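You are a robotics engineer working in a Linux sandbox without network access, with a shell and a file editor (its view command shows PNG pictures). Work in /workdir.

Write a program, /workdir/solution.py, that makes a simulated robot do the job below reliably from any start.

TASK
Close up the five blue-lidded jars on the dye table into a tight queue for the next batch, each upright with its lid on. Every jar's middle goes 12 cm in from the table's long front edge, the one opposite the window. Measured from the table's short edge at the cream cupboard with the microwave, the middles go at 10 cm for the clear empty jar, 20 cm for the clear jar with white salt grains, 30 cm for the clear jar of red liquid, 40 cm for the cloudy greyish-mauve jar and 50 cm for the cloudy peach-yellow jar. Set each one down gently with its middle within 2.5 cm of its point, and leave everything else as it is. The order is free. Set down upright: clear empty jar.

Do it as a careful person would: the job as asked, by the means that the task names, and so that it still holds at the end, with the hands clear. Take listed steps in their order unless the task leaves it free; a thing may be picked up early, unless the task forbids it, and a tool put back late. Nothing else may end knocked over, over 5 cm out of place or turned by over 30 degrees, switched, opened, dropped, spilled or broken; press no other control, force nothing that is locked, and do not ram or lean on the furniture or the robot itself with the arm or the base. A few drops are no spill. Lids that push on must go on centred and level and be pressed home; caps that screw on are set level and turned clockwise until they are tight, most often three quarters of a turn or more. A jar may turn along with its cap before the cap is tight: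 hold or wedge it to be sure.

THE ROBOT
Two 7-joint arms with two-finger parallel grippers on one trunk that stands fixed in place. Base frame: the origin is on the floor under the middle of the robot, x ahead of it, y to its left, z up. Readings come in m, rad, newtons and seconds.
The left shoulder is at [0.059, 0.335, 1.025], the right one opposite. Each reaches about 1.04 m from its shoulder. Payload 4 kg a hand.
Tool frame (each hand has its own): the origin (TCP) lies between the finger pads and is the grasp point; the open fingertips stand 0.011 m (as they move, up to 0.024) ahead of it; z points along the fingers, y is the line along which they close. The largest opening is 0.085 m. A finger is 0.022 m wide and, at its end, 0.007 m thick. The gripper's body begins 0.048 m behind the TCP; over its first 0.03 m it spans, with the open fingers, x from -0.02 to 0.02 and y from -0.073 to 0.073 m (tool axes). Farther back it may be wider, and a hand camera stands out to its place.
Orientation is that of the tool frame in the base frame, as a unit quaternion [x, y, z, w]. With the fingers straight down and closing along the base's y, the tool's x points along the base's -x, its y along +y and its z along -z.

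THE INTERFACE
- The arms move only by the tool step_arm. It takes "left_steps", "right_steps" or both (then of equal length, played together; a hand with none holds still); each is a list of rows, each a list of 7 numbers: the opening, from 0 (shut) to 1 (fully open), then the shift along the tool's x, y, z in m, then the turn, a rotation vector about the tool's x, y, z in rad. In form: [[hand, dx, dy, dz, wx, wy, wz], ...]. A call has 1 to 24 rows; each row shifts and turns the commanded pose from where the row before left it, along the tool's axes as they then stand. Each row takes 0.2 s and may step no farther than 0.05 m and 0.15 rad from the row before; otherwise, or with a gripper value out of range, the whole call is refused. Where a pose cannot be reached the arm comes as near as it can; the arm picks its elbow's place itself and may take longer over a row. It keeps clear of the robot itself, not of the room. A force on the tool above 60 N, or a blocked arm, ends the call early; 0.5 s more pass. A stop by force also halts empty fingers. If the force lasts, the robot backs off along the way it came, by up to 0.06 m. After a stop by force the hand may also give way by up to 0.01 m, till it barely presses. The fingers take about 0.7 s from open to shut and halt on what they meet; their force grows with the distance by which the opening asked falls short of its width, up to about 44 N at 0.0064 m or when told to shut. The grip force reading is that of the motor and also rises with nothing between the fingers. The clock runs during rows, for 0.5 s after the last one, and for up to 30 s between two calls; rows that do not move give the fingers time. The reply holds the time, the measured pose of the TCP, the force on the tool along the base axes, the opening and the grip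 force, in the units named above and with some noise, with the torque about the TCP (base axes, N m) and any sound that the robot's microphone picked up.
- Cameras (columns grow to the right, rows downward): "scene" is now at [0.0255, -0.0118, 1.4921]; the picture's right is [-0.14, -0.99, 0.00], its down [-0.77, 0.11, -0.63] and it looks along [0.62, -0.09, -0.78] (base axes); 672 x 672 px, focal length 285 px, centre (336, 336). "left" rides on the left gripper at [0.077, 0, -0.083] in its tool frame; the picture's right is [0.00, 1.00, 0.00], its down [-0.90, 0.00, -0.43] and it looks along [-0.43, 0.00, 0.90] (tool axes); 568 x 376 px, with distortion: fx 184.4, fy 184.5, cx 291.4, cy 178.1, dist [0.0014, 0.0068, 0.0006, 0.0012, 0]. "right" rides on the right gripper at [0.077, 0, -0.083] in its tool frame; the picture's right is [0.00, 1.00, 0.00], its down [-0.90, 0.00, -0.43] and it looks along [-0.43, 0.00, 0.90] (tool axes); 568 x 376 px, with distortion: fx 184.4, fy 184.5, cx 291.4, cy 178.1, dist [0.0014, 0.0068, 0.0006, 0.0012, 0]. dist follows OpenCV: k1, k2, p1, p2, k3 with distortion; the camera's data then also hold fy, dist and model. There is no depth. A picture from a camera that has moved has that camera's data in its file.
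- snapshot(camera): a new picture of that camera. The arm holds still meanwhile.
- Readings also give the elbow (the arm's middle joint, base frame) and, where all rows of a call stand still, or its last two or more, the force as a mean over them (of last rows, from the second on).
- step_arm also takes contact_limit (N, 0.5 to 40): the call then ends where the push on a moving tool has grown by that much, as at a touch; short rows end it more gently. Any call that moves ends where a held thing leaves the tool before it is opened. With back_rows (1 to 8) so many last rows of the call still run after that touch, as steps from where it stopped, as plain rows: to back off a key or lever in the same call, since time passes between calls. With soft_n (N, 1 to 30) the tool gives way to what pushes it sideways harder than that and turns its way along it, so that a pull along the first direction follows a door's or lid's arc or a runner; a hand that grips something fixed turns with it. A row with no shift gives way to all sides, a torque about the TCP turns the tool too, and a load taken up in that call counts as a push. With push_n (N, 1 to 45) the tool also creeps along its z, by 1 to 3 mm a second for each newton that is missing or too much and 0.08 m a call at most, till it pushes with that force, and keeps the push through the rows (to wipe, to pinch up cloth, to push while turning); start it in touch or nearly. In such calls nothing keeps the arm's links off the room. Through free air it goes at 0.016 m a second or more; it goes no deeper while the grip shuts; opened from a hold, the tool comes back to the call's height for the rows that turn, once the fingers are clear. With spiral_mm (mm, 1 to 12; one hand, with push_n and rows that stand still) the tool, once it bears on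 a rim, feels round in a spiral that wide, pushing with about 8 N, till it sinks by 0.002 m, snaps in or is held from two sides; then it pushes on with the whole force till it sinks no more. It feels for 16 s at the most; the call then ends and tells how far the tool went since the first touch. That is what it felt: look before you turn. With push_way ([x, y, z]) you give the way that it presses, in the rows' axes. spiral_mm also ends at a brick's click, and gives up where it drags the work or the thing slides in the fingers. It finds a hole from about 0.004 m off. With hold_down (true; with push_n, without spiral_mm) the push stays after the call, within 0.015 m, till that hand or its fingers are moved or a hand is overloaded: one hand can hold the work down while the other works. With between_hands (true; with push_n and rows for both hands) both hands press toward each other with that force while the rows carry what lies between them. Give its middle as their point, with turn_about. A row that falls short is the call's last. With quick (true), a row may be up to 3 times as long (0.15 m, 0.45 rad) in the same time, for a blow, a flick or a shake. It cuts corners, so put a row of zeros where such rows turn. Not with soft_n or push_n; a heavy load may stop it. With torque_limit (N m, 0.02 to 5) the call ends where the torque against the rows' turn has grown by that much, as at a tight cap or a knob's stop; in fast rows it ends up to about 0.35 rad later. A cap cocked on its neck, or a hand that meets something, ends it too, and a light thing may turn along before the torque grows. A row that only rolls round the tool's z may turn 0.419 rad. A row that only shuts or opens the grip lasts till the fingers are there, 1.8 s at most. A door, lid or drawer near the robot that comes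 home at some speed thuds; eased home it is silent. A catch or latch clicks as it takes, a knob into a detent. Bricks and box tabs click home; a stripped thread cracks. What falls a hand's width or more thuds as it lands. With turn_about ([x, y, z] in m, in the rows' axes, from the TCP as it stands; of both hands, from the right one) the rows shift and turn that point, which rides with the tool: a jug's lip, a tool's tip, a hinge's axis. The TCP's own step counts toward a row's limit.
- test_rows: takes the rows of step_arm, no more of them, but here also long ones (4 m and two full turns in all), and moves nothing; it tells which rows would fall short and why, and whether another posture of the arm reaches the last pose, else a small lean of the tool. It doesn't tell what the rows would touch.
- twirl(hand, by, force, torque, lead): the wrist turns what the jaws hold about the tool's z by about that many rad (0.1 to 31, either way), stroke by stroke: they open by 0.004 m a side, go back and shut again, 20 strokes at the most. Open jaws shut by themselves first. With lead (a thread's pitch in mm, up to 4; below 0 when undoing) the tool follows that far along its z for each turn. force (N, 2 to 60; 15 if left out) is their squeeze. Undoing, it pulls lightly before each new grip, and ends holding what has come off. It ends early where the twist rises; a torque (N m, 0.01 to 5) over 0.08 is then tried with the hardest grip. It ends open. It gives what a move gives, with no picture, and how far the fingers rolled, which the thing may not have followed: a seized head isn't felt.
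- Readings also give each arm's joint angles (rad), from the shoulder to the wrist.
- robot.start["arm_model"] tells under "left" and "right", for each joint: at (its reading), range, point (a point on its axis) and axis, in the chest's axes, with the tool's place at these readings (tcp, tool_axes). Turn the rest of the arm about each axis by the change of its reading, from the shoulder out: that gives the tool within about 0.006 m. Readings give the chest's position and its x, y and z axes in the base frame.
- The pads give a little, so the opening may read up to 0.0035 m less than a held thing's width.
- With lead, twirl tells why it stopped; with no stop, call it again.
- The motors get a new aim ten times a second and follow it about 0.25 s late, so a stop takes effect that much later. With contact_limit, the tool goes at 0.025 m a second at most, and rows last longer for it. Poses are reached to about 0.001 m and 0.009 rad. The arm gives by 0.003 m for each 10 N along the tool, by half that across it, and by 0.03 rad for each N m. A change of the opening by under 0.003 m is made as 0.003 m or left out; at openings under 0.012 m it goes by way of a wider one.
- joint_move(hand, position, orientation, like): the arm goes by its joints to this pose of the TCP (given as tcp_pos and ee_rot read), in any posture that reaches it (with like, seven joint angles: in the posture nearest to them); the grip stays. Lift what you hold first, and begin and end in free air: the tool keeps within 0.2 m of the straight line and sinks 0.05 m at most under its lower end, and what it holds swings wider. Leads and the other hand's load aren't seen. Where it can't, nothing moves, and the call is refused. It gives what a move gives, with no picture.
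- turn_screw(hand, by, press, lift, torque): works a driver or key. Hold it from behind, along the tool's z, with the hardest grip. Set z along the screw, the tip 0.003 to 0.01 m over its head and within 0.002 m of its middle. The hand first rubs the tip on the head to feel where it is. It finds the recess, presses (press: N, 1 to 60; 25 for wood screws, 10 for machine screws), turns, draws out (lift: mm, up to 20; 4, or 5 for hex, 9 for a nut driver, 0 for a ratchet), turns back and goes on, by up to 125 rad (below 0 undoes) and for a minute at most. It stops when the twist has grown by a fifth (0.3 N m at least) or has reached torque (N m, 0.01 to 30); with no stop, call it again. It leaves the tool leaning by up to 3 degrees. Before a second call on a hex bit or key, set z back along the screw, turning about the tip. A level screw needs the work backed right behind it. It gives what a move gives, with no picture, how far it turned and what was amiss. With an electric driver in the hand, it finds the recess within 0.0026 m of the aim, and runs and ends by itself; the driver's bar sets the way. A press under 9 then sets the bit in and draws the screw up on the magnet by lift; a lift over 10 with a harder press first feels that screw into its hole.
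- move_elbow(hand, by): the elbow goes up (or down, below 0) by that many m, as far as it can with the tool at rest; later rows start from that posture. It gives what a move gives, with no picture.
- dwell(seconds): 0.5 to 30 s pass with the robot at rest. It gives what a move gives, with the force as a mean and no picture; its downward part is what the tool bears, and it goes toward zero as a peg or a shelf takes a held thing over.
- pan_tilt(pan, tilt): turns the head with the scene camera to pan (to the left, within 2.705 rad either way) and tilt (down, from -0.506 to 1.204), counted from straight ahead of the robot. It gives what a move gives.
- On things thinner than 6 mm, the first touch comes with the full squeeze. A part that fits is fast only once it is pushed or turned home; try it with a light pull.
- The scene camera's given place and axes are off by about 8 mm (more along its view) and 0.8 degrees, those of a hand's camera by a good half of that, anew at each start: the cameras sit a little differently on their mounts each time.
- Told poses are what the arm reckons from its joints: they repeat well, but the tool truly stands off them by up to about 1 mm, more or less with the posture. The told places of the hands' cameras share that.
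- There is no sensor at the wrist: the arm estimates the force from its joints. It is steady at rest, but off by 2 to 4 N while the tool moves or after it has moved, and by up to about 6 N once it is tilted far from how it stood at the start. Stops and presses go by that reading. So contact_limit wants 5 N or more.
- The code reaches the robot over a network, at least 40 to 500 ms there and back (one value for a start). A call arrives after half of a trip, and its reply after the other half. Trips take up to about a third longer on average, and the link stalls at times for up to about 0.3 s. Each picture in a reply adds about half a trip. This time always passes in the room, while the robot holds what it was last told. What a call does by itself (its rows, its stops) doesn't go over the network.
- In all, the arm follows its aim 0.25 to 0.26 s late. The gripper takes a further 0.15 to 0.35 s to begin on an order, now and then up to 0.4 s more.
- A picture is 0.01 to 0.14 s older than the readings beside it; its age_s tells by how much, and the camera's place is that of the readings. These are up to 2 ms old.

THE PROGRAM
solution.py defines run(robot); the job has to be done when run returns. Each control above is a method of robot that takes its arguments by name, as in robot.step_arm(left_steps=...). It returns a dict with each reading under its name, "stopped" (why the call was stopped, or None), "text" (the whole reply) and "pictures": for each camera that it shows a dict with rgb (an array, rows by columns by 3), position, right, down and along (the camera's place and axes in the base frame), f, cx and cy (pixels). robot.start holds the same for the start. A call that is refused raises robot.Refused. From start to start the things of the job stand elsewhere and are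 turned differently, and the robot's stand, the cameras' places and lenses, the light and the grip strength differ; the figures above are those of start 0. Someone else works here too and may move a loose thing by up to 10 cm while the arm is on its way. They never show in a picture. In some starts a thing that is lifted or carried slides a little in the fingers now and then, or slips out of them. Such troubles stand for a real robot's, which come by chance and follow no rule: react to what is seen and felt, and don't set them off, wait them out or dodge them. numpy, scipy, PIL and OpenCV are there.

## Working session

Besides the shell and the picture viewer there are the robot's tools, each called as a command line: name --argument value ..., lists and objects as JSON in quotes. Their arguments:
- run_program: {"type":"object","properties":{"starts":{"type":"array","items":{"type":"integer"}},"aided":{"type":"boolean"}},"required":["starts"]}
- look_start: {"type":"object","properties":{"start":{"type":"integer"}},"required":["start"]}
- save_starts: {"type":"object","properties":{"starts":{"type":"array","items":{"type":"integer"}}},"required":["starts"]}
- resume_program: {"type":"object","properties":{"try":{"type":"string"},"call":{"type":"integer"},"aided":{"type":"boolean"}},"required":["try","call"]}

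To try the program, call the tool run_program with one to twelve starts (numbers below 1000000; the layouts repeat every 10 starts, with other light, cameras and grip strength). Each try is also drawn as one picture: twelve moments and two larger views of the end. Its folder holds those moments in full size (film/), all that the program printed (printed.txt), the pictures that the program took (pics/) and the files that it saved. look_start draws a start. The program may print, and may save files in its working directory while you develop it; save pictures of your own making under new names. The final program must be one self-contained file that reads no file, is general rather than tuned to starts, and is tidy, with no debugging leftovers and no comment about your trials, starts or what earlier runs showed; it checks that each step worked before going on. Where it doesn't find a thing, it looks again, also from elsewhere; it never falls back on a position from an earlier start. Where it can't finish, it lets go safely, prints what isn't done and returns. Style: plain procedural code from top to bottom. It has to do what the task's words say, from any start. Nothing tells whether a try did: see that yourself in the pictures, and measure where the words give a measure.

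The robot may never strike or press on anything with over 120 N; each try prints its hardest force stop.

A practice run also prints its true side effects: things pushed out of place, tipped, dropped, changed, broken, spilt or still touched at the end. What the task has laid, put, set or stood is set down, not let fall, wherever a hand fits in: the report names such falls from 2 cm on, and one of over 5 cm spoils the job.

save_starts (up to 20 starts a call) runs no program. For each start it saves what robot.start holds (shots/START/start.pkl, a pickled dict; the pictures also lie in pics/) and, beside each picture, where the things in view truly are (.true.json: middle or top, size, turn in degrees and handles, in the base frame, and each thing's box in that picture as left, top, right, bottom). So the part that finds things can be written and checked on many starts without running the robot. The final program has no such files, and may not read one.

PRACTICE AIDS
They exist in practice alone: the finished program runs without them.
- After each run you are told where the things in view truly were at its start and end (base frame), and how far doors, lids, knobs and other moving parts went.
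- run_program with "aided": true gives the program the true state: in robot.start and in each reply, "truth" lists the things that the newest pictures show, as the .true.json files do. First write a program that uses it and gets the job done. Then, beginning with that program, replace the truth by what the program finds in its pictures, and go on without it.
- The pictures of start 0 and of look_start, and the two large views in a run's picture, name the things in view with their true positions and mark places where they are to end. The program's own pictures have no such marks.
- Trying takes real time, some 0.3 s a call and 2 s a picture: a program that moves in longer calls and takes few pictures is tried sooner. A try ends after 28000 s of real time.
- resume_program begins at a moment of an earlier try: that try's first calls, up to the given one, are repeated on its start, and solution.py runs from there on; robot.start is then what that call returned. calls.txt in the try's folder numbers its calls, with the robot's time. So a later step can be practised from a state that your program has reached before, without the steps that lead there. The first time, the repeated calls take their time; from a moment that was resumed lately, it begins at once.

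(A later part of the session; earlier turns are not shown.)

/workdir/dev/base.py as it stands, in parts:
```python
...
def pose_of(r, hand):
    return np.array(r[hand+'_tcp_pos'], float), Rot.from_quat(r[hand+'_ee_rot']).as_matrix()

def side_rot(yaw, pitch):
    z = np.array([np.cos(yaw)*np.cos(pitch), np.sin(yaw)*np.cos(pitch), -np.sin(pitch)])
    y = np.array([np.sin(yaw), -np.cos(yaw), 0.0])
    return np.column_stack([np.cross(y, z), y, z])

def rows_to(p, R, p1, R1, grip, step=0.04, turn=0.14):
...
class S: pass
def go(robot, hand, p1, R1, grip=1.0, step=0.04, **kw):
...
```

View /workdir/runs/002_start0/film.png

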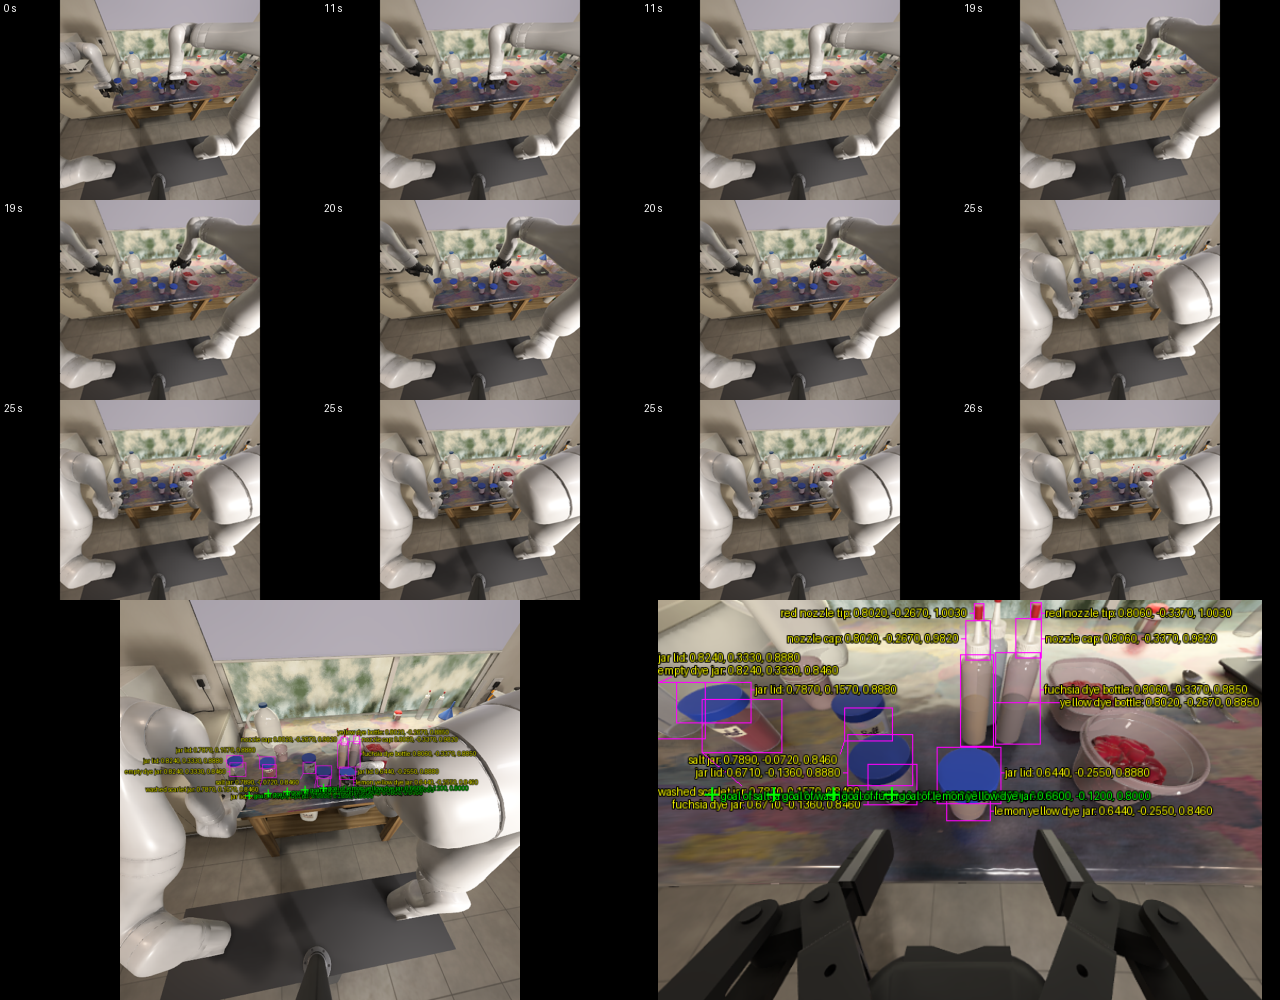

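```bash
cd /workdir; cat > dev/mont.py <<'EOF'
import sys
from PIL import Image, ImageDraw
def mont(files, out, cols=2, scale=1.0):
    ims=[Image.open(f).convert('RGB') for f in files]
    ims=[i.resize((int(i.width*scale),int(i.height*scale)),Image.LANCZOS) for i in ims]
    w=max(i.width for i in ims); h=max(i.height for i in ims)
    W=Image.new('RGB',(w*cols,h*((len(ims)+cols-1)//cols)))
    for k,i in enumerate(ims):
        ImageDraw.Draw(i).text((3,3),'/'.join(files[k].split('/')[-3:]),fill=(255,255,0))
        W.paste(i,((k%cols)*w,(k//cols)*h))
    W.save(out)
if __name__=='__main__':
    mont(sys.argv[4:], sys.argv[1], int(sys.argv[2]), float(sys.argv[3]))
EOF
P=runs/002_start0/pics; python3 dev/mont.py pics/a.png 2 1.3 $P/002_left.png $P/005_left.png $P/008_right.png $P/014_left.png $P/015_right.png; python3 dev/mont.py pics/b.png 2 1.1 $P/009_scene.png $P/013_scene.png
```

```text
(no output)
```

View /workdir/pics/a.png

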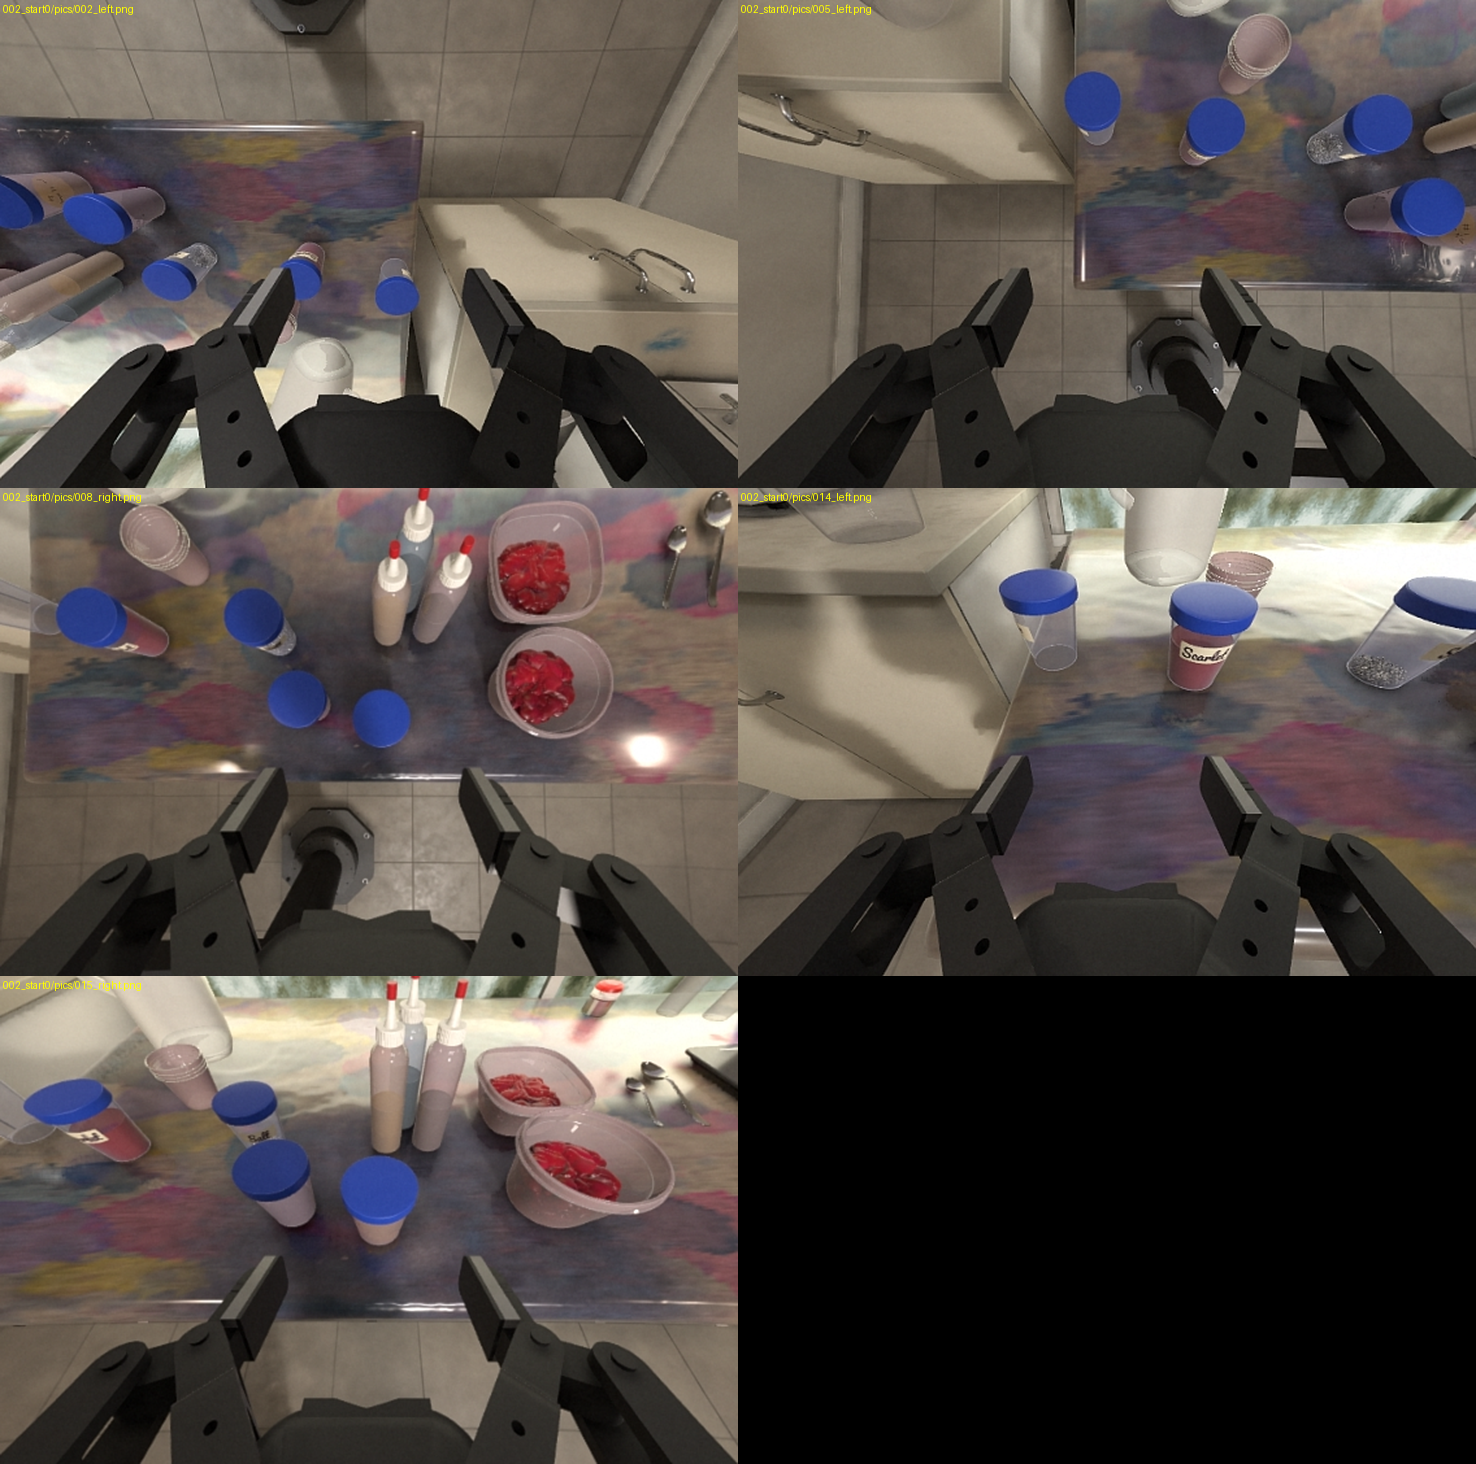

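View /workdir/pics/b.png

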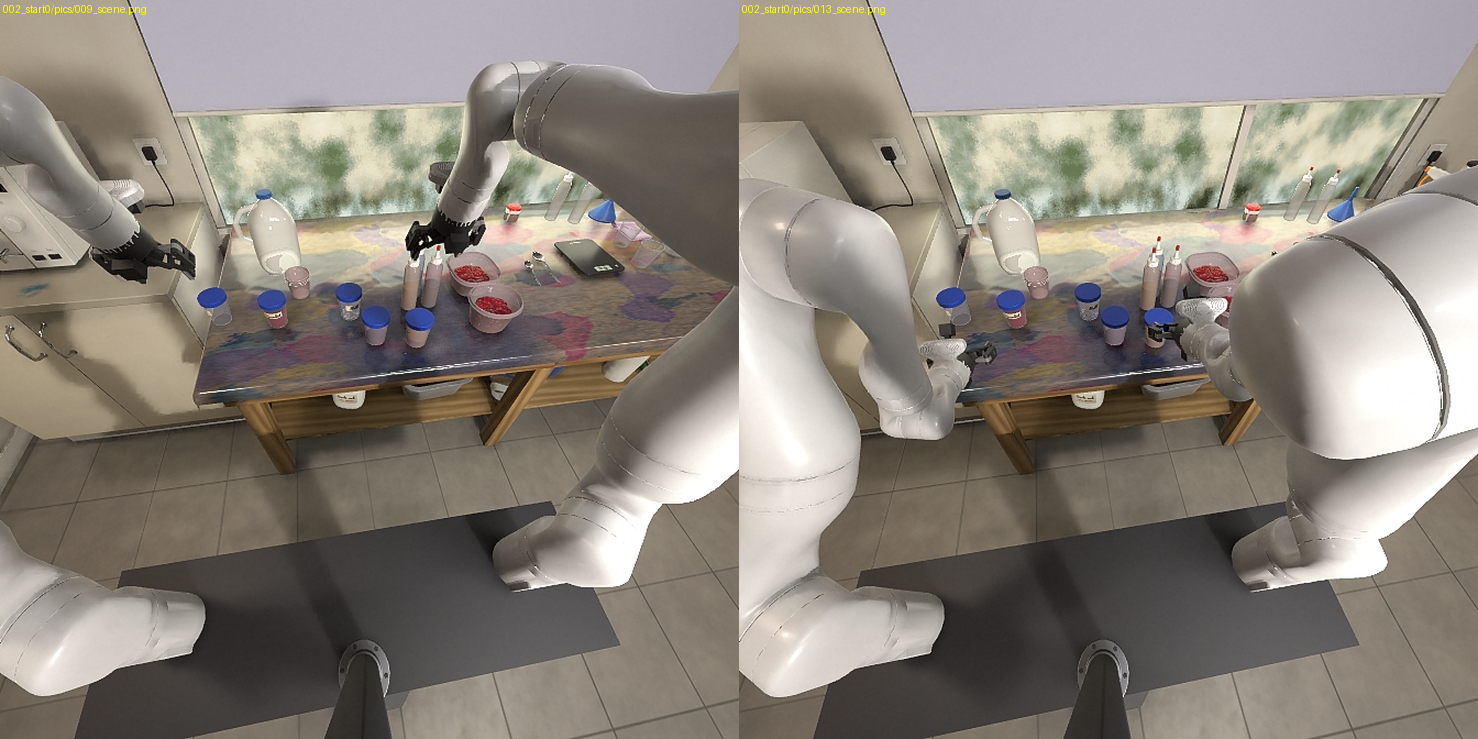

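```bash
cd /workdir; cat dev/base.py > solution.py; cat >> solution.py <<'EOF'

def jm(robot, hand, p, R):
    S.r = robot.joint_move(hand=hand, position=list(p), orientation=list(Rot.from_matrix(R).as_quat()))
    print('jm', S.r[hand+'_tcp_pos'], S.r[hand+'_joint angles'])

def snap(robot, cam, tag):
    r = robot.snapshot(camera=cam)
    pickle.dump((r['pictures'][cam], {k:v for k,v in S.r.items() if k!='pictures'}), open(f'snap_{tag}.pkl','wb'))
    return r

def tr(r):
    print('   ', [(t['name'][:6], t['centre'], t['tilt']) for t in r['truth'] if 'jar' in t['name']])

def run(robot):
    S.r = robot.start
    jm(robot, 'left', [0.6,0.3,1.12], side_rot(0, 1.1))
    jm(robot, 'right', [0.5,-0.25,1.15], side_rot(0, 1.1))
    go(robot, 'left', [0.66,0.05,1.0], side_rot(-0.7, 0.0))
    go(robot, 'right', [0.6,-0.03,1.13], side_rot(0.8, 1.1))
    snap(robot, 'right', 'top')
    S.r = robot.step_arm(left_steps=[[0.76,0,0,0,0,0,0]]*3)
    snap(robot, 'right', 'top65')
    S.r = robot.step_arm(left_steps=[[1,0,0,0,0,0,0.3927]]*4)
    snap(robot, 'right', 'side')
    S.r = robot.step_arm(left_steps=[[1,0,0,0,0,0,-0.3927]]*4)
    go(robot, 'right', [0.55,-0.35,1.13], side_rot(0.0, 1.1))
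    R = side_rot(0, 0.45)
    go(robot, 'left', [0.66,0.157,0.95], R)
    go(robot, 'left', [0.68,0.157,0.855], R)
    snap(robot, 'left', 'pre')
    go(robot, 'left', [0.782,0.157,0.852], R, step=0.02)
    snap(robot, 'left', 'at')
    S.r = robot.step_arm(left_steps=[[0.7,0,0,0,0,0,0]]*4)
    print(S.r['text'])
    tr(snap(robot, 'left', 'grip'))
    go(robot, 'left', [0.782,0.157,0.867], R, step=0.01, grip=0.7)
    print(S.r['text'])
    tr(snap(robot, 'left', 'lift'))
    go(robot, 'left', [0.655,0.08,0.867], R, step=0.02, grip=0.7)
    print(S.r['text'])
    tr(snap(robot, 'left', 'carry'))
    go(robot, 'right', [0.66,-0.08,0.98], side_rot(1.0, 0.7))
    snap(robot, 'right', 'look')
    go(robot, 'left', [0.655,0.08,0.849], R, step=0.004, grip=0.7, contact_limit=6)
    print(S.r['text'])
    tr(snap(robot, 'left', 'down'))
    S.r = robot.step_arm(left_steps=[[1,0,0,0,0,0,0]]*3)
    tr(snap(robot, 'left', 'open'))
    go(robot, 'left', [0.58,0.08,0.87], R, step=0.02)
    tr(snap(robot, 'left', 'back'))
EOF
```

```text
(no output)
```

run_program --starts '[0]' --aided true

```text
start 0: the program ran to its end; ended at 54 s after 30 calls; force stops 0; side effects: none; picture: runs/003_start0/film.png
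truly, at the start (base frame, m): empty dye jar middle [0.824, 0.333, 0.846], turned -155.0 degrees; dyeing area top [0.91, -0.14, 0.8], turned -90.0 degrees; salt jar middle [0.789, -0.072, 0.846], turned -68.0 degrees; washed scarlet jar middle [0.787, 0.157, 0.846], turned -96.0 degrees; fuchsia dye jar middle [0.671, -0.136, 0.846], turned 135.0 degrees; lemon yellow dye jar middle [0.644, -0.255, 0.846], turned -176.0 degrees; jar lid middle [0.644, -0.255, 0.888], turned -176.0 degrees; jar lid middle [0.671, -0.136, 0.888], turned 135.0 degrees; jar lid middle [0.787, 0.157, 0.888], turned -96.0 degrees; jar lid middle [0.824, 0.333, 0.888], turned -155.0 degrees; jar lid middle [0.789, -0.072, 0.888], turned -68.0 degrees; nozzle cap middle [0.806, -0.337, 0.982], turned -90.0 degrees; yellow dye bottle middle [0.802, -0.267, 0.885], turned -90.0 degrees
truly, at the end (base frame, m): empty dye jar middle [0.824, 0.333, 0.846], turned -155.0 degrees; dyeing area top [0.91, -0.14, 0.8], turned -90.0 degrees; salt jar middle [0.789, -0.072, 0.846], turned -68.0 degrees; washed scarlet jar middle [0.661, 0.079, 0.846], turned -97.0 degrees; fuchsia dye jar middle [0.671, -0.136, 0.846], turned 135.0 degrees; lemon yellow dye jar middle [0.644, -0.255, 0.846], turned -176.0 degrees; jar lid middle [0.661, 0.079, 0.888], turned -97.0 degrees; jar lid middle [0.671, -0.136, 0.888], turned 135.0 degrees; jar lid middle [0.789, -0.072, 0.888], turned -68.0 degrees; jar lid middle [0.644, -0.255, 0.888], turned -176.0 degrees; yellow dye bottle middle [0.802, -0.267, 0.885], turned -90.0 degrees; turquoise dye bottle middle [0.86, -0.295, 0.885], turned -90.0 degrees; fuchsia dye bottle middle [0.806, -0.337, 0.885], turned -90.0 degrees; stained mixing cup middle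 [0.916, 0.085, 0.841], turned -90.0 degrees; jar lid middle [0.824, 0.333, 0.888], turned -155.0 degrees; round dye tub middle [0.696, -0.501, 0.846], turned -80.0 degrees
ked; the commanded pose now lies on the row's line, as far along as the tool got q [-0.086, 1.62, -1.443, 1.979, -0.4, -1.824, 1.337] elb [0.4779, 0.3771, 1.0099] t 50.4 []
time: 50.4
left_tcp_pos: [0.6557, 0.0802, 0.852]
left_ee_rot: [0.847, -0.002, 0.532, -0.001]
left_ft_force: [1.3, -0.6, 1.5]
left_moment: [0.07, 0.58, 0.26]
left_gripper_width: 0.0675
left_finger_force: 42.6
left_joint angles: [-0.086, 1.62, -1.443, 1.979, -0.4, -1.824, 1.337]
left_elbow: [0.4779, 0.3771, 1.0099]
right_tcp_pos: [0.6599, -0.0812, 0.9796]
right_ee_rot: [0.796, 0.434, 0.37, -0.202]
right_ft_force: [-1.0, -1.1, 1.6]
right_moment: [0.29, 0.34, -0.21]
right_gripper_width: 0.0853
right_finger_force: 0.0
right_joint angles: [-0.347, 0.707, -0.733, 1.655, -0.553, 0.363, 1.354]
right_elbow: [0.3111, -0.4278, 1.348]
left joints allow a turn about the tool's z of: [5.76, -5.236]
chest position: [0.0003, -0.0001, 1.0246]
chest axes: [[1.0, 0.0, 0.0], [0.0, 1.0, 0.0], [0.0, 0.0, 1.0]]
head pan, tilt: [-0.143, 0.895]
stopped in row 5 (left hand): the force on the tool changed by as much as was asked; the commanded pose now lies on the row's line, as far along as the tool got
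    [('empty ', [0.824, 0.333, 0.846], 0), ('salt j', [0.789, -0.072, 0.846], 0), ('washed', [0.661, 0.079, 0.846], 0), ('fuchsi', [0.671, -0.136, 0.846], 0), ('lemon ', [0.644, -0.255, 0.846], 0), ('jar li', [0.661, 0.079, 0.888], 0), ('jar li', [0.671, -0.136, 0.888], 0), ('jar li', [0.789, -0.072, 0.888], 0), ('jar li', [0.644, -0.255, 0.888], 0), ('jar li', [0.824, 0.333, 0.888], 0)]
    [('empty ', [0.824, 0.333, 0.846], 0), ('salt j', [0.789, -0.072, 0.846], 0), ('washed', [0.661, 0.079, 0.846], 0), ('fuchsi', [0.671, -0.136, 0.846], 0), ('lemon ', [0.644, -0.255, 0.846], 0), ('jar li', [0.661, 0.079, 0.888], 0), ('jar li', [0.671, -0.136, 0.888], 0), ('jar li', [0.789, -0.072, 0.888], 0), ('jar li', [0.644, -0.255, 0.888], 0), ('jar li', [0.824, 0.333, 0.888], 0)]
left to [0.58 0.08 0.87] err [-0.0009  0.0003  0.0002] rot 0.006 None q [0.028, 1.449, -1.321, 2.175, -0.607, -1.97, 1.014] elb [0.4772, 0.328, 1.0821] t 53.8 []
    [('empty ', [0.824, 0.333, 0.846], 0), ('salt j', [0.789, -0.072, 0.846], 0), ('washed', [0.661, 0.079, 0.846], 0), ('fuchsi', [0.671, -0.136, 0.846], 0), ('lemon ', [0.644, -0.255, 0.846], 0), ('jar li', [0.661, 0.079, 0.888], 0), ('jar li', [0.671, -0.136, 0.888], 0), ('jar li', [0.789, -0.072, 0.888], 0), ('jar li', [0.644, -0.255, 0.888], 0), ('jar li', [0.824, 0.333, 0.888], 0)]
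```

```bash
cd /workdir; grep -E "^(left to|right to|jm|    \[|left_ft|left_grip|left_fing|left_mom)" runs/003_start0/printed.txt | cut -c1-260; ls runs/003_start0 runs/003_start0/pics | grep -v json; P=runs/003_start0/pics; python3 dev/mont.py pics/a.png 3 1.0 $(ls $P/*.png | grep -v 000_)
```

```text
jm [0.5998, 0.2995, 1.1201] [0.489, 0.22, 0.534, 1.504, -0.14, 0.974, 0.065]
jm [0.4992, -0.25, 1.1503] [0.068, -0.005, -0.188, 1.637, 0.133, 1.056, -0.293]
left to [0.66 0.05 1.  ] err [0.0006 0.0003 0.0011] rot 0.011 None q [-0.557, 1.67, -1.536, 2.091, 0.084, -0.843, 1.593] elb [0.41, 0.5611, 0.9891] t 22.1 []
right to [ 0.6  -0.03  1.13] err [ 0.0003 -0.0001  0.0013] rot 0.006 None q [0.204, 0.447, -0.375, 1.147, 0.033, 1.122, 0.278] elb [0.237, -0.2991, 1.405] t 24.9 []
right to [ 0.55 -0.35  1.13] err [ 0.0017  0.002  -0.0007] rot 0.006 None q [-0.154, 0.096, -0.105, 1.599, -0.023, 0.974, 0.065] elb [0.0991, -0.3412, 1.444] t 33.6 []
left to [0.66  0.157 0.95 ] err [ 0.0002  0.0004 -0.0006] rot 0.005 None q [-0.298, 1.45, -1.625, 2.101, -0.593, -1.77, 1.454] elb [0.4552, 0.4639, 1.082] t 35.5 []
left to [0.68  0.157 0.855] err [0.0005 0.0004 0.0002] rot 0.003 None q [-0.302, 1.611, -1.436, 2.049, -0.372, -1.693, 1.398] elb [0.4582, 0.4651, 1.0141] t 36.7 []
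left to [0.782 0.157 0.852] err [-0.0003 -0.001   0.0002] rot 0.003 None q [-0.302, 1.606, -1.449, 1.726, -0.386, -1.395, 1.527] elb [0.4579, 0.4659, 1.0161] t 38.7 []
left_ft_force: [-0.3, -0.5, -0.7]
left_moment: [-0.08, 0.14, 0.11]
left_gripper_width: 0.0675
left_finger_force: 43.2
    [('empty ', [0.824, 0.333, 0.846], 0), ('salt j', [0.789, -0.072, 0.846], 0), ('washed', [0.787, 0.155, 0.846], 0), ('fuchsi', [0.671, -0.136, 0.846], 0), ('lemon ', [0.644, -0.255, 0.846], 0), ('jar li', [0.787, 0.155, 0.888], 0), ('jar li', [0.824, 0.333
left to [0.782 0.157 0.867] err [-0.0001 -0.0001  0.0003] rot 0.003 None q [-0.305, 1.574, -1.461, 1.73, -0.419, -1.395, 1.534] elb [0.458, 0.4672, 1.029] t 42.2 []
left_ft_force: [0.4, -0.7, -3.8]
left_moment: [0.02, -0.05, 0.19]
left_gripper_width: 0.0675
left_finger_force: 43.2
    [('empty ', [0.824, 0.333, 0.846], 0), ('salt j', [0.789, -0.072, 0.846], 0), ('washed', [0.787, 0.155, 0.861], 0), ('fuchsi', [0.671, -0.136, 0.846], 0), ('lemon ', [0.644, -0.255, 0.846], 0), ('jar li', [0.787, 0.155, 0.903], 0), ('jar li', [0.824, 0.333
left to [0.655 0.08  0.867] err [-0.0006  0.0001 -0.0017] rot 0.006 None q [-0.084, 1.593, -1.463, 1.986, -0.431, -1.831, 1.344] elb [0.478, 0.3761, 1.0221] t 44.6 []
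left_ft_force: [-0.2, -0.9, -4.3]
left_moment: [0.01, -0.1, 0.3]
left_gripper_width: 0.0675
left_finger_force: 42.6
    [('empty ', [0.824, 0.333, 0.846], 0), ('salt j', [0.789, -0.072, 0.846], 0), ('washed', [0.66, 0.079, 0.859], 0), ('fuchsi', [0.671, -0.136, 0.846], 0), ('lemon ', [0.644, -0.255, 0.846], 0), ('jar li', [0.66, 0.078, 0.902], 0), ('jar li', [0.789, -0.072,
right to [ 0.66 -0.08  0.98] err [ 0.     -0.0014 -0.0003] rot 0.002 None q [-0.347, 0.707, -0.733, 1.656, -0.553, 0.363, 1.354] elb [0.311, -0.4292, 1.348] t 48.3 []
left to [0.655 0.08  0.849] err [0.0007 0.0002 0.003 ] rot 0.005 stopped in row 5 (left hand): the force on the tool changed by as much as was asked; the commanded pose now lies on the row's line, as far along as the tool got q [-0.086, 1.62, -1.443, 1.979, -0
left_ft_force: [1.3, -0.6, 1.5]
left_moment: [0.07, 0.58, 0.26]
left_gripper_width: 0.0675
left_finger_force: 42.6
    [('empty ', [0.824, 0.333, 0.846], 0), ('salt j', [0.789, -0.072, 0.846], 0), ('washed', [0.661, 0.079, 0.846], 0), ('fuchsi', [0.671, -0.136, 0.846], 0), ('lemon ', [0.644, -0.255, 0.846], 0), ('jar li', [0.661, 0.079, 0.888], 0), ('jar li', [0.671, -0.13
    [('empty ', [0.824, 0.333, 0.846], 0), ('salt j', [0.789, -0.072, 0.846], 0), ('washed', [0.661, 0.079, 0.846], 0), ('fuchsi', [0.671, -0.136, 0.846], 0), ('lemon ', [0.644, -0.255, 0.846], 0), ('jar li', [0.661, 0.079, 0.888], 0), ('jar li', [0.671, -0.13
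left to [0.58 0.08 0.87] err [-0.0009  0.0003  0.0002] rot 0.006 None q [0.028, 1.449, -1.321, 2.175, -0.607, -1.97, 1.014] elb [0.4772, 0.328, 1.0821] t 53.8 []
    [('empty ', [0.824, 0.333, 0.846], 0), ('salt j', [0.789, -0.072, 0.846], 0), ('washed', [0.661, 0.079, 0.846], 0), ('fuchsi', [0.671, -0.136, 0.846], 0), ('lemon ', [0.644, -0.255, 0.846], 0), ('jar li', [0.661, 0.079, 0.888], 0), ('jar li', [0.671, -0.13
runs/003_start0:
calls.txt
film
film.png
pics
printed.txt
snap_at.pkl
snap_back.pkl
snap_carry.pkl
snap_down.pkl
snap_grip.pkl
snap_lift.pkl
snap_look.pkl
snap_open.pkl
snap_pre.pkl
snap_side.pkl
snap_top.pkl
snap_top65.pkl
solution.py

runs/003_start0/pics:
000_left.png
000_right.png
000_scene.png
008_right.png
010_right.png
012_right.png
019_left.png
021_left.png
024_left.png
026_left.png
028_left.png
031_right.png
033_left.png
035_left.png
038_left.png
```

View /workdir/pics/a.png

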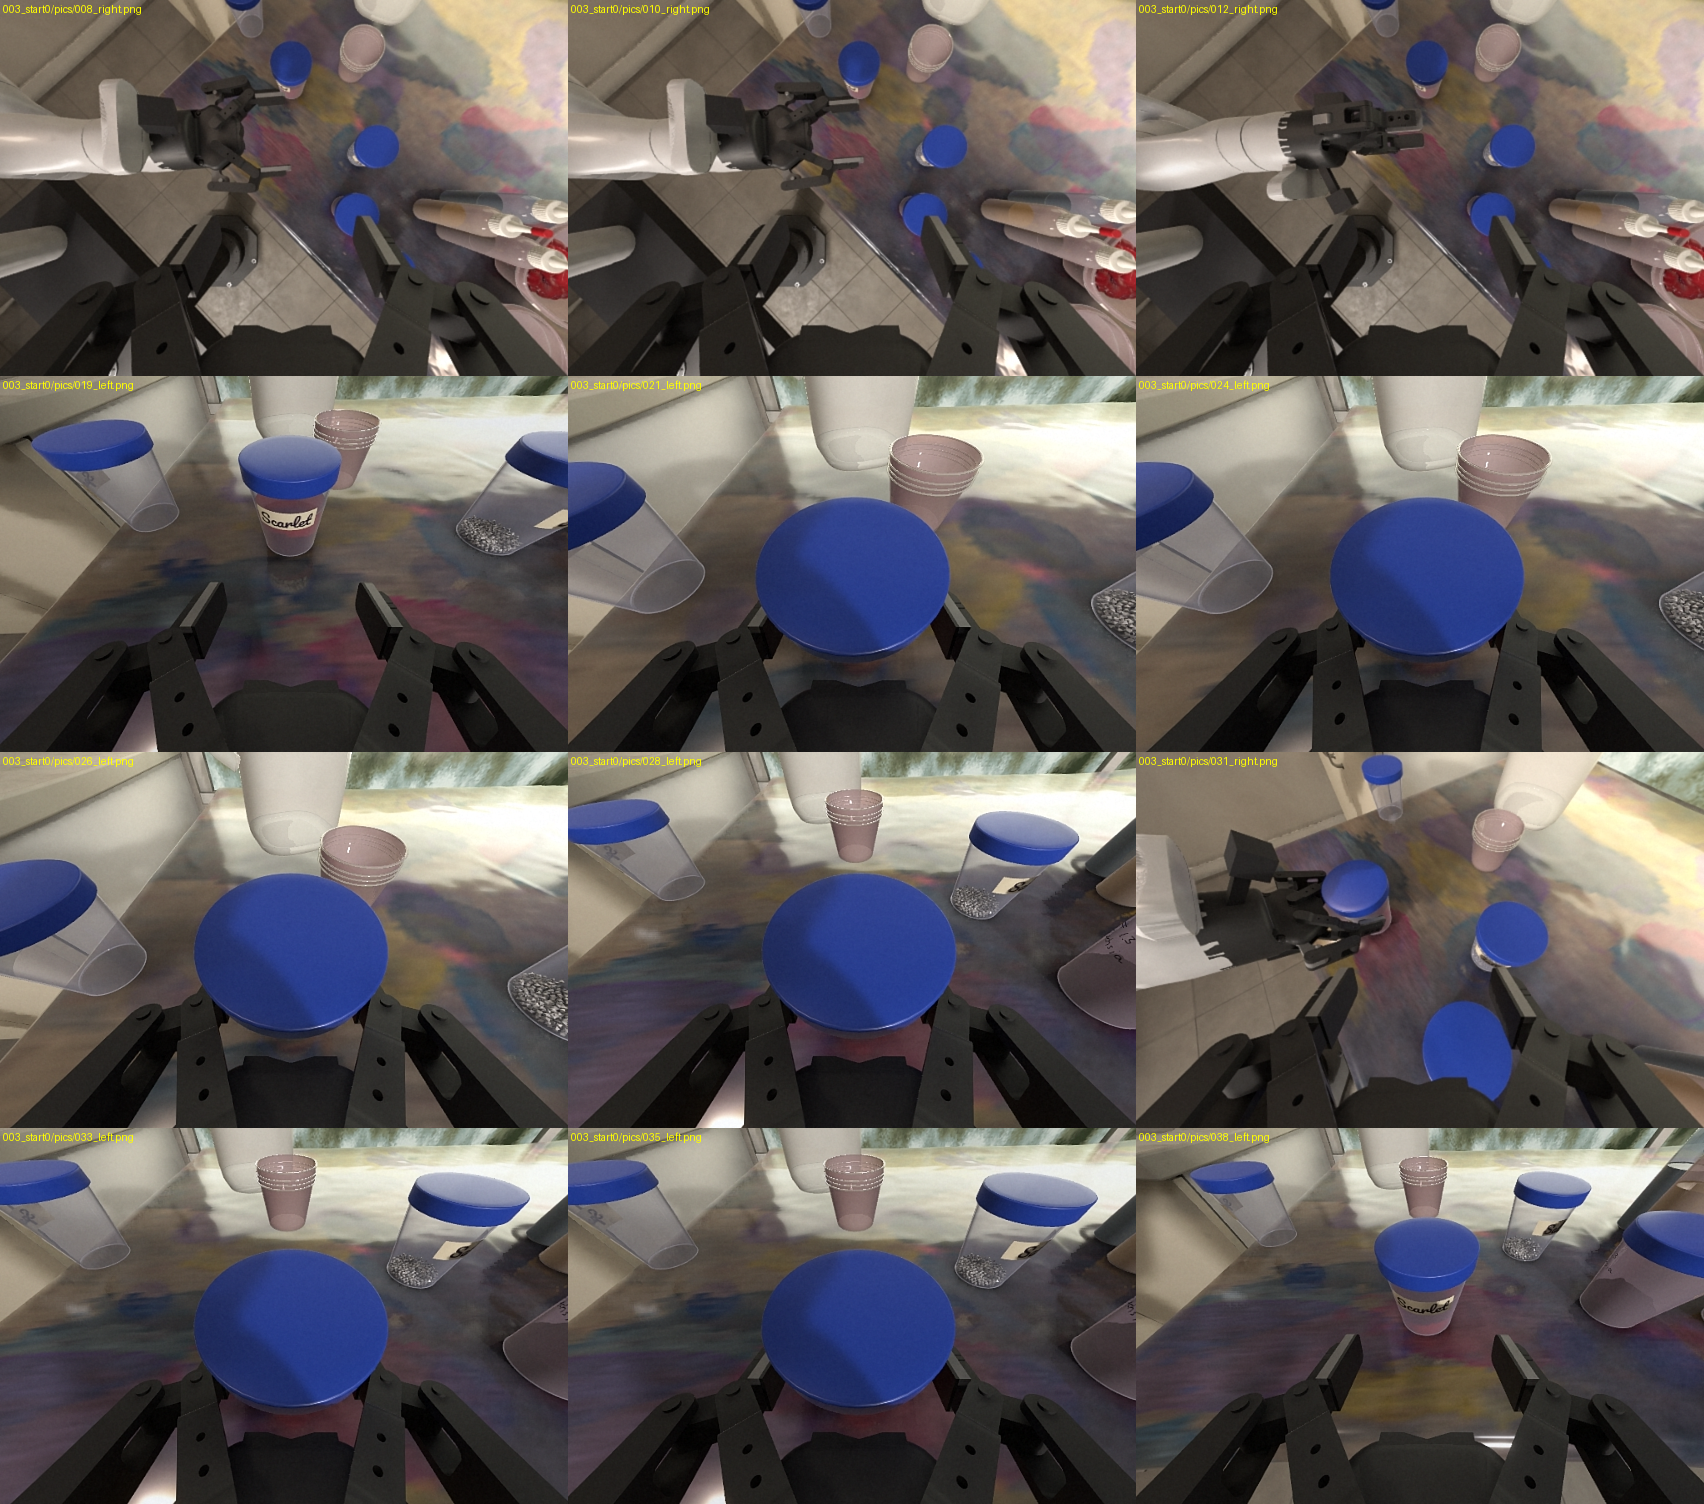

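```bash
cd /workdir; cat > dev/geo.py <<'EOF'
import numpy as np, cv2, pickle, json
from scipy.spatial.transform import Rotation as Rot
def project(c, P):
    d = np.asarray(P,float) - c['position']
    z = d@c['along']; x = d@c['right']/z; y = d@c['down']/z
    if 'dist' in c:
        k1,k2,p1,p2,k3 = c['dist']; r2=x*x+y*y; s=1+k1*r2+k2*r2*r2+k3*r2**3
        x,y = x*s+2*p1*x*y+p2*(r2+2*x*x), y*s+p1*(r2+2*y*y)+2*p2*x*y
    return np.stack([c['f']*x+c['cx'], c.get('fy',c['f'])*y+c['cy']],-1)
EOF
python3 - <<'EOF'
import sys; sys.path.insert(0,'dev')
from geo import *
out=[]
for tag,ax in (('top',1),('top65',1),('side',0)):
    c,r=pickle.load(open(f'runs/003_start0/snap_{tag}.pkl','rb'))
    p=np.array(r['left_tcp_pos']);R=Rot.from_quat(r['left_ee_rot']).as_matrix()
    zz,yy=np.meshgrid(np.arange(-0.3,0.05,0.00025),np.arange(-0.1,0.1,0.00025)*(1 if ax==1 else 1.0)+(0 if ax==1 else 0.02))
    P=p+zz[...,None]*R[:,2]+yy[...,None]*R[:,ax]
    uv=project(c,P).astype(np.float32)
    im=cv2.remap(c['rgb'],uv[...,0],uv[...,1],cv2.INTER_CUBIC)
    im=(255*(im/255.)**0.55).astype(np.uint8)
    for z in np.arange(-0.3,0.05,0.02):
        x=int((z+0.3)/0.00025); cv2.line(im,(x,0),(x,800),(0,255,0),1); cv2.putText(im,f'{z*1000:.0f}',(x+2,12),0,0.4,(255,255,0))
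    for y in np.arange(-0.08,0.12,0.02):
        x=int((y-yy[0,0])/0.00025); cv2.line(im,(0,x),(1400,x),(0,255,0),1); cv2.putText(im,f'{y*1000:.0f}',(2,x-2),0,0.4,(255,255,0))
    print(tag, R.T@(c['position']-p))
    out.append(im)
cv2.imwrite('pics/a.png',np.vstack([out[0],out[2]])[...,::-1])
EOF
```

```text
top [0.2390358  0.07042064 0.00724074]
top65 [0.23893592 0.07034348 0.00717694]
side [ 0.07006927 -0.23862106  0.00823682]
```

View /workdir/pics/a.png

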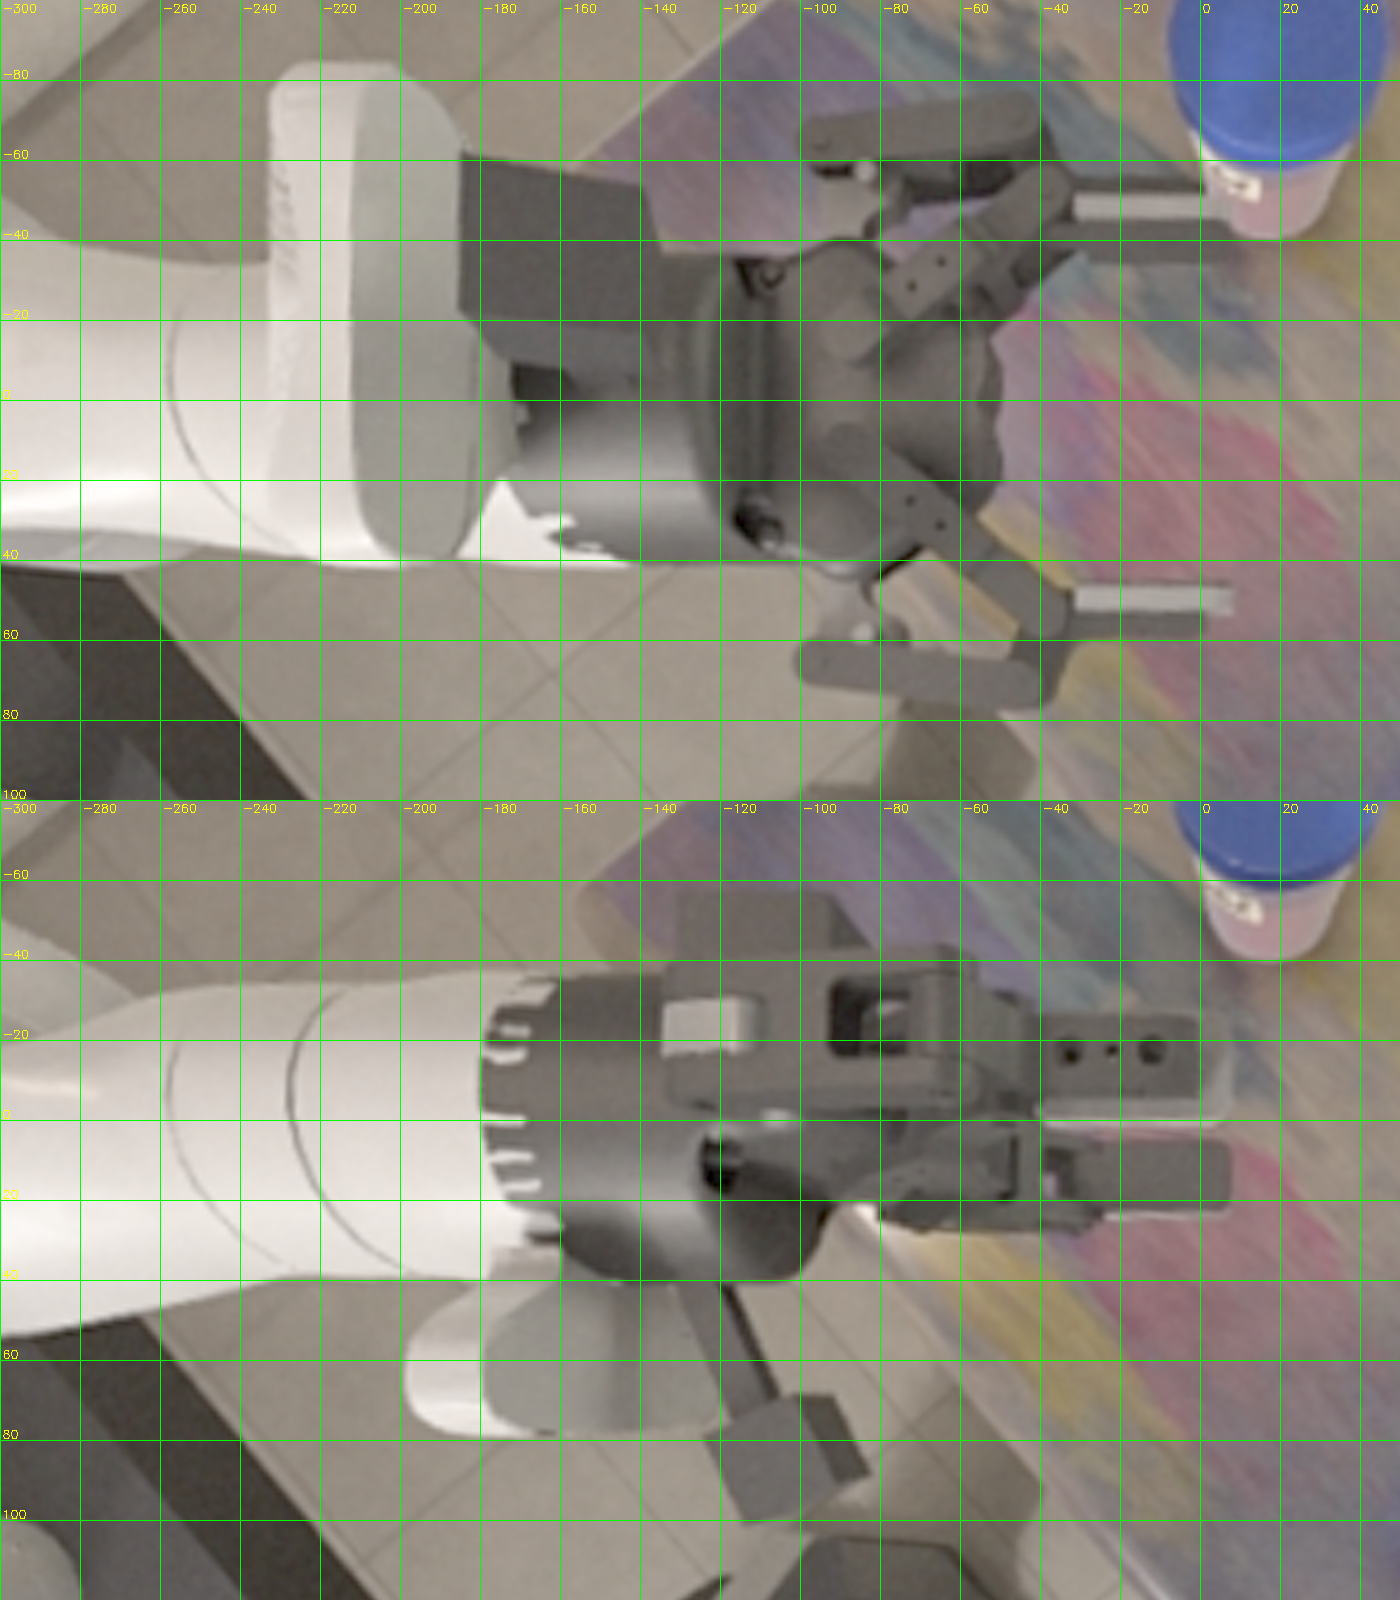

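```bash
cd /workdir; cat dev/base.py > solution.py; cat >> solution.py <<'EOF'

def go2(robot, L, Rr, grip=1.0):
    a = pose_of(S.r,'left'); b = pose_of(S.r,'right')
    ra = rows_to(*a, np.array(L[0],float), L[1], grip); rb = rows_to(*b, np.array(Rr[0],float), Rr[1], grip)
    n = max(len(ra), len(rb))
    ra += [[grip,0,0,0,0,0,0]]*(n-len(ra)); rb += [[grip,0,0,0,0,0,0]]*(n-len(rb))
    for i in range(0,n,24):
        S.r = robot.step_arm(left_steps=ra[i:i+24], right_steps=rb[i:i+24])
    print([ (np.round(pose_of(S.r,h)[0]-t[0],3).tolist(), S.r[h+'_elbow'], S.r[h+'_joint angles']) for h,t in (('left',L),('right',Rr))], S.r['stopped'], S.r['time'])

def run(robot):
    S.r = robot.start
    D = np.radians
    shots=[]
    start = pose_of(S.r,'left')[1]
    go2(robot, ([0.48,0.40,1.13], start), ([0.48,-0.25,1.13], start))
    S.r = robot.step_arm(left_steps=[[1,0,0,0,0,0,-np.pi/8]]*8, right_steps=[[1,0,0,0,0,0,-np.pi/8]]*8)
    print(S.r['text'])
    plan = [((0.52,0.40,1.13,0,63),(0.52,-0.12,1.13,0,63)),
            ((0.52,0.24,1.13,0,63),(0.52,-0.28,1.13,0,63)),
            ((0.52,0.08,1.13,0,63),(0.52,-0.44,1.13,0,63)),
            ((0.68,0.08,1.13,-25,60),(0.68,-0.44,1.13,25,60)),
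            ((0.70,0.24,1.13,0,60),(0.70,-0.28,1.13,0,60)),
            ((0.68,0.40,1.13,-25,60),(0.68,-0.12,1.13,25,60)),
            ((0.58,0.36,1.04,-10,40),(0.58,-0.12,1.06,10,40)),
            ((0.58,0.20,1.04,-10,40),(0.58,-0.28,1.06,10,40)),
            ((0.58,0.04,1.04,-10,40),(0.58,-0.44,1.06,10,40))]
    for l,r in plan:
        go2(robot, (l[:3], side_rot(D(l[3]),D(l[4]))), (r[:3], side_rot(D(r[3]),D(r[4]))))
        for h in ('left','right'):
            x = robot.snapshot(camera=h)
            shots.append((h, x['pictures'][h], x.get('truth')))
    go2(robot, ([0.40,0.55,1.12], side_rot(0.5,1.1)), ([0.40,-0.62,1.12], side_rot(-0.5,1.1)))
    x = robot.snapshot(camera='scene')
    shots.append(('scene', x['pictures']['scene'], x.get('truth')))
    pickle.dump(shots, open('survey.pkl','wb'))
    print('done')
EOF
```

```text
(no output)
```

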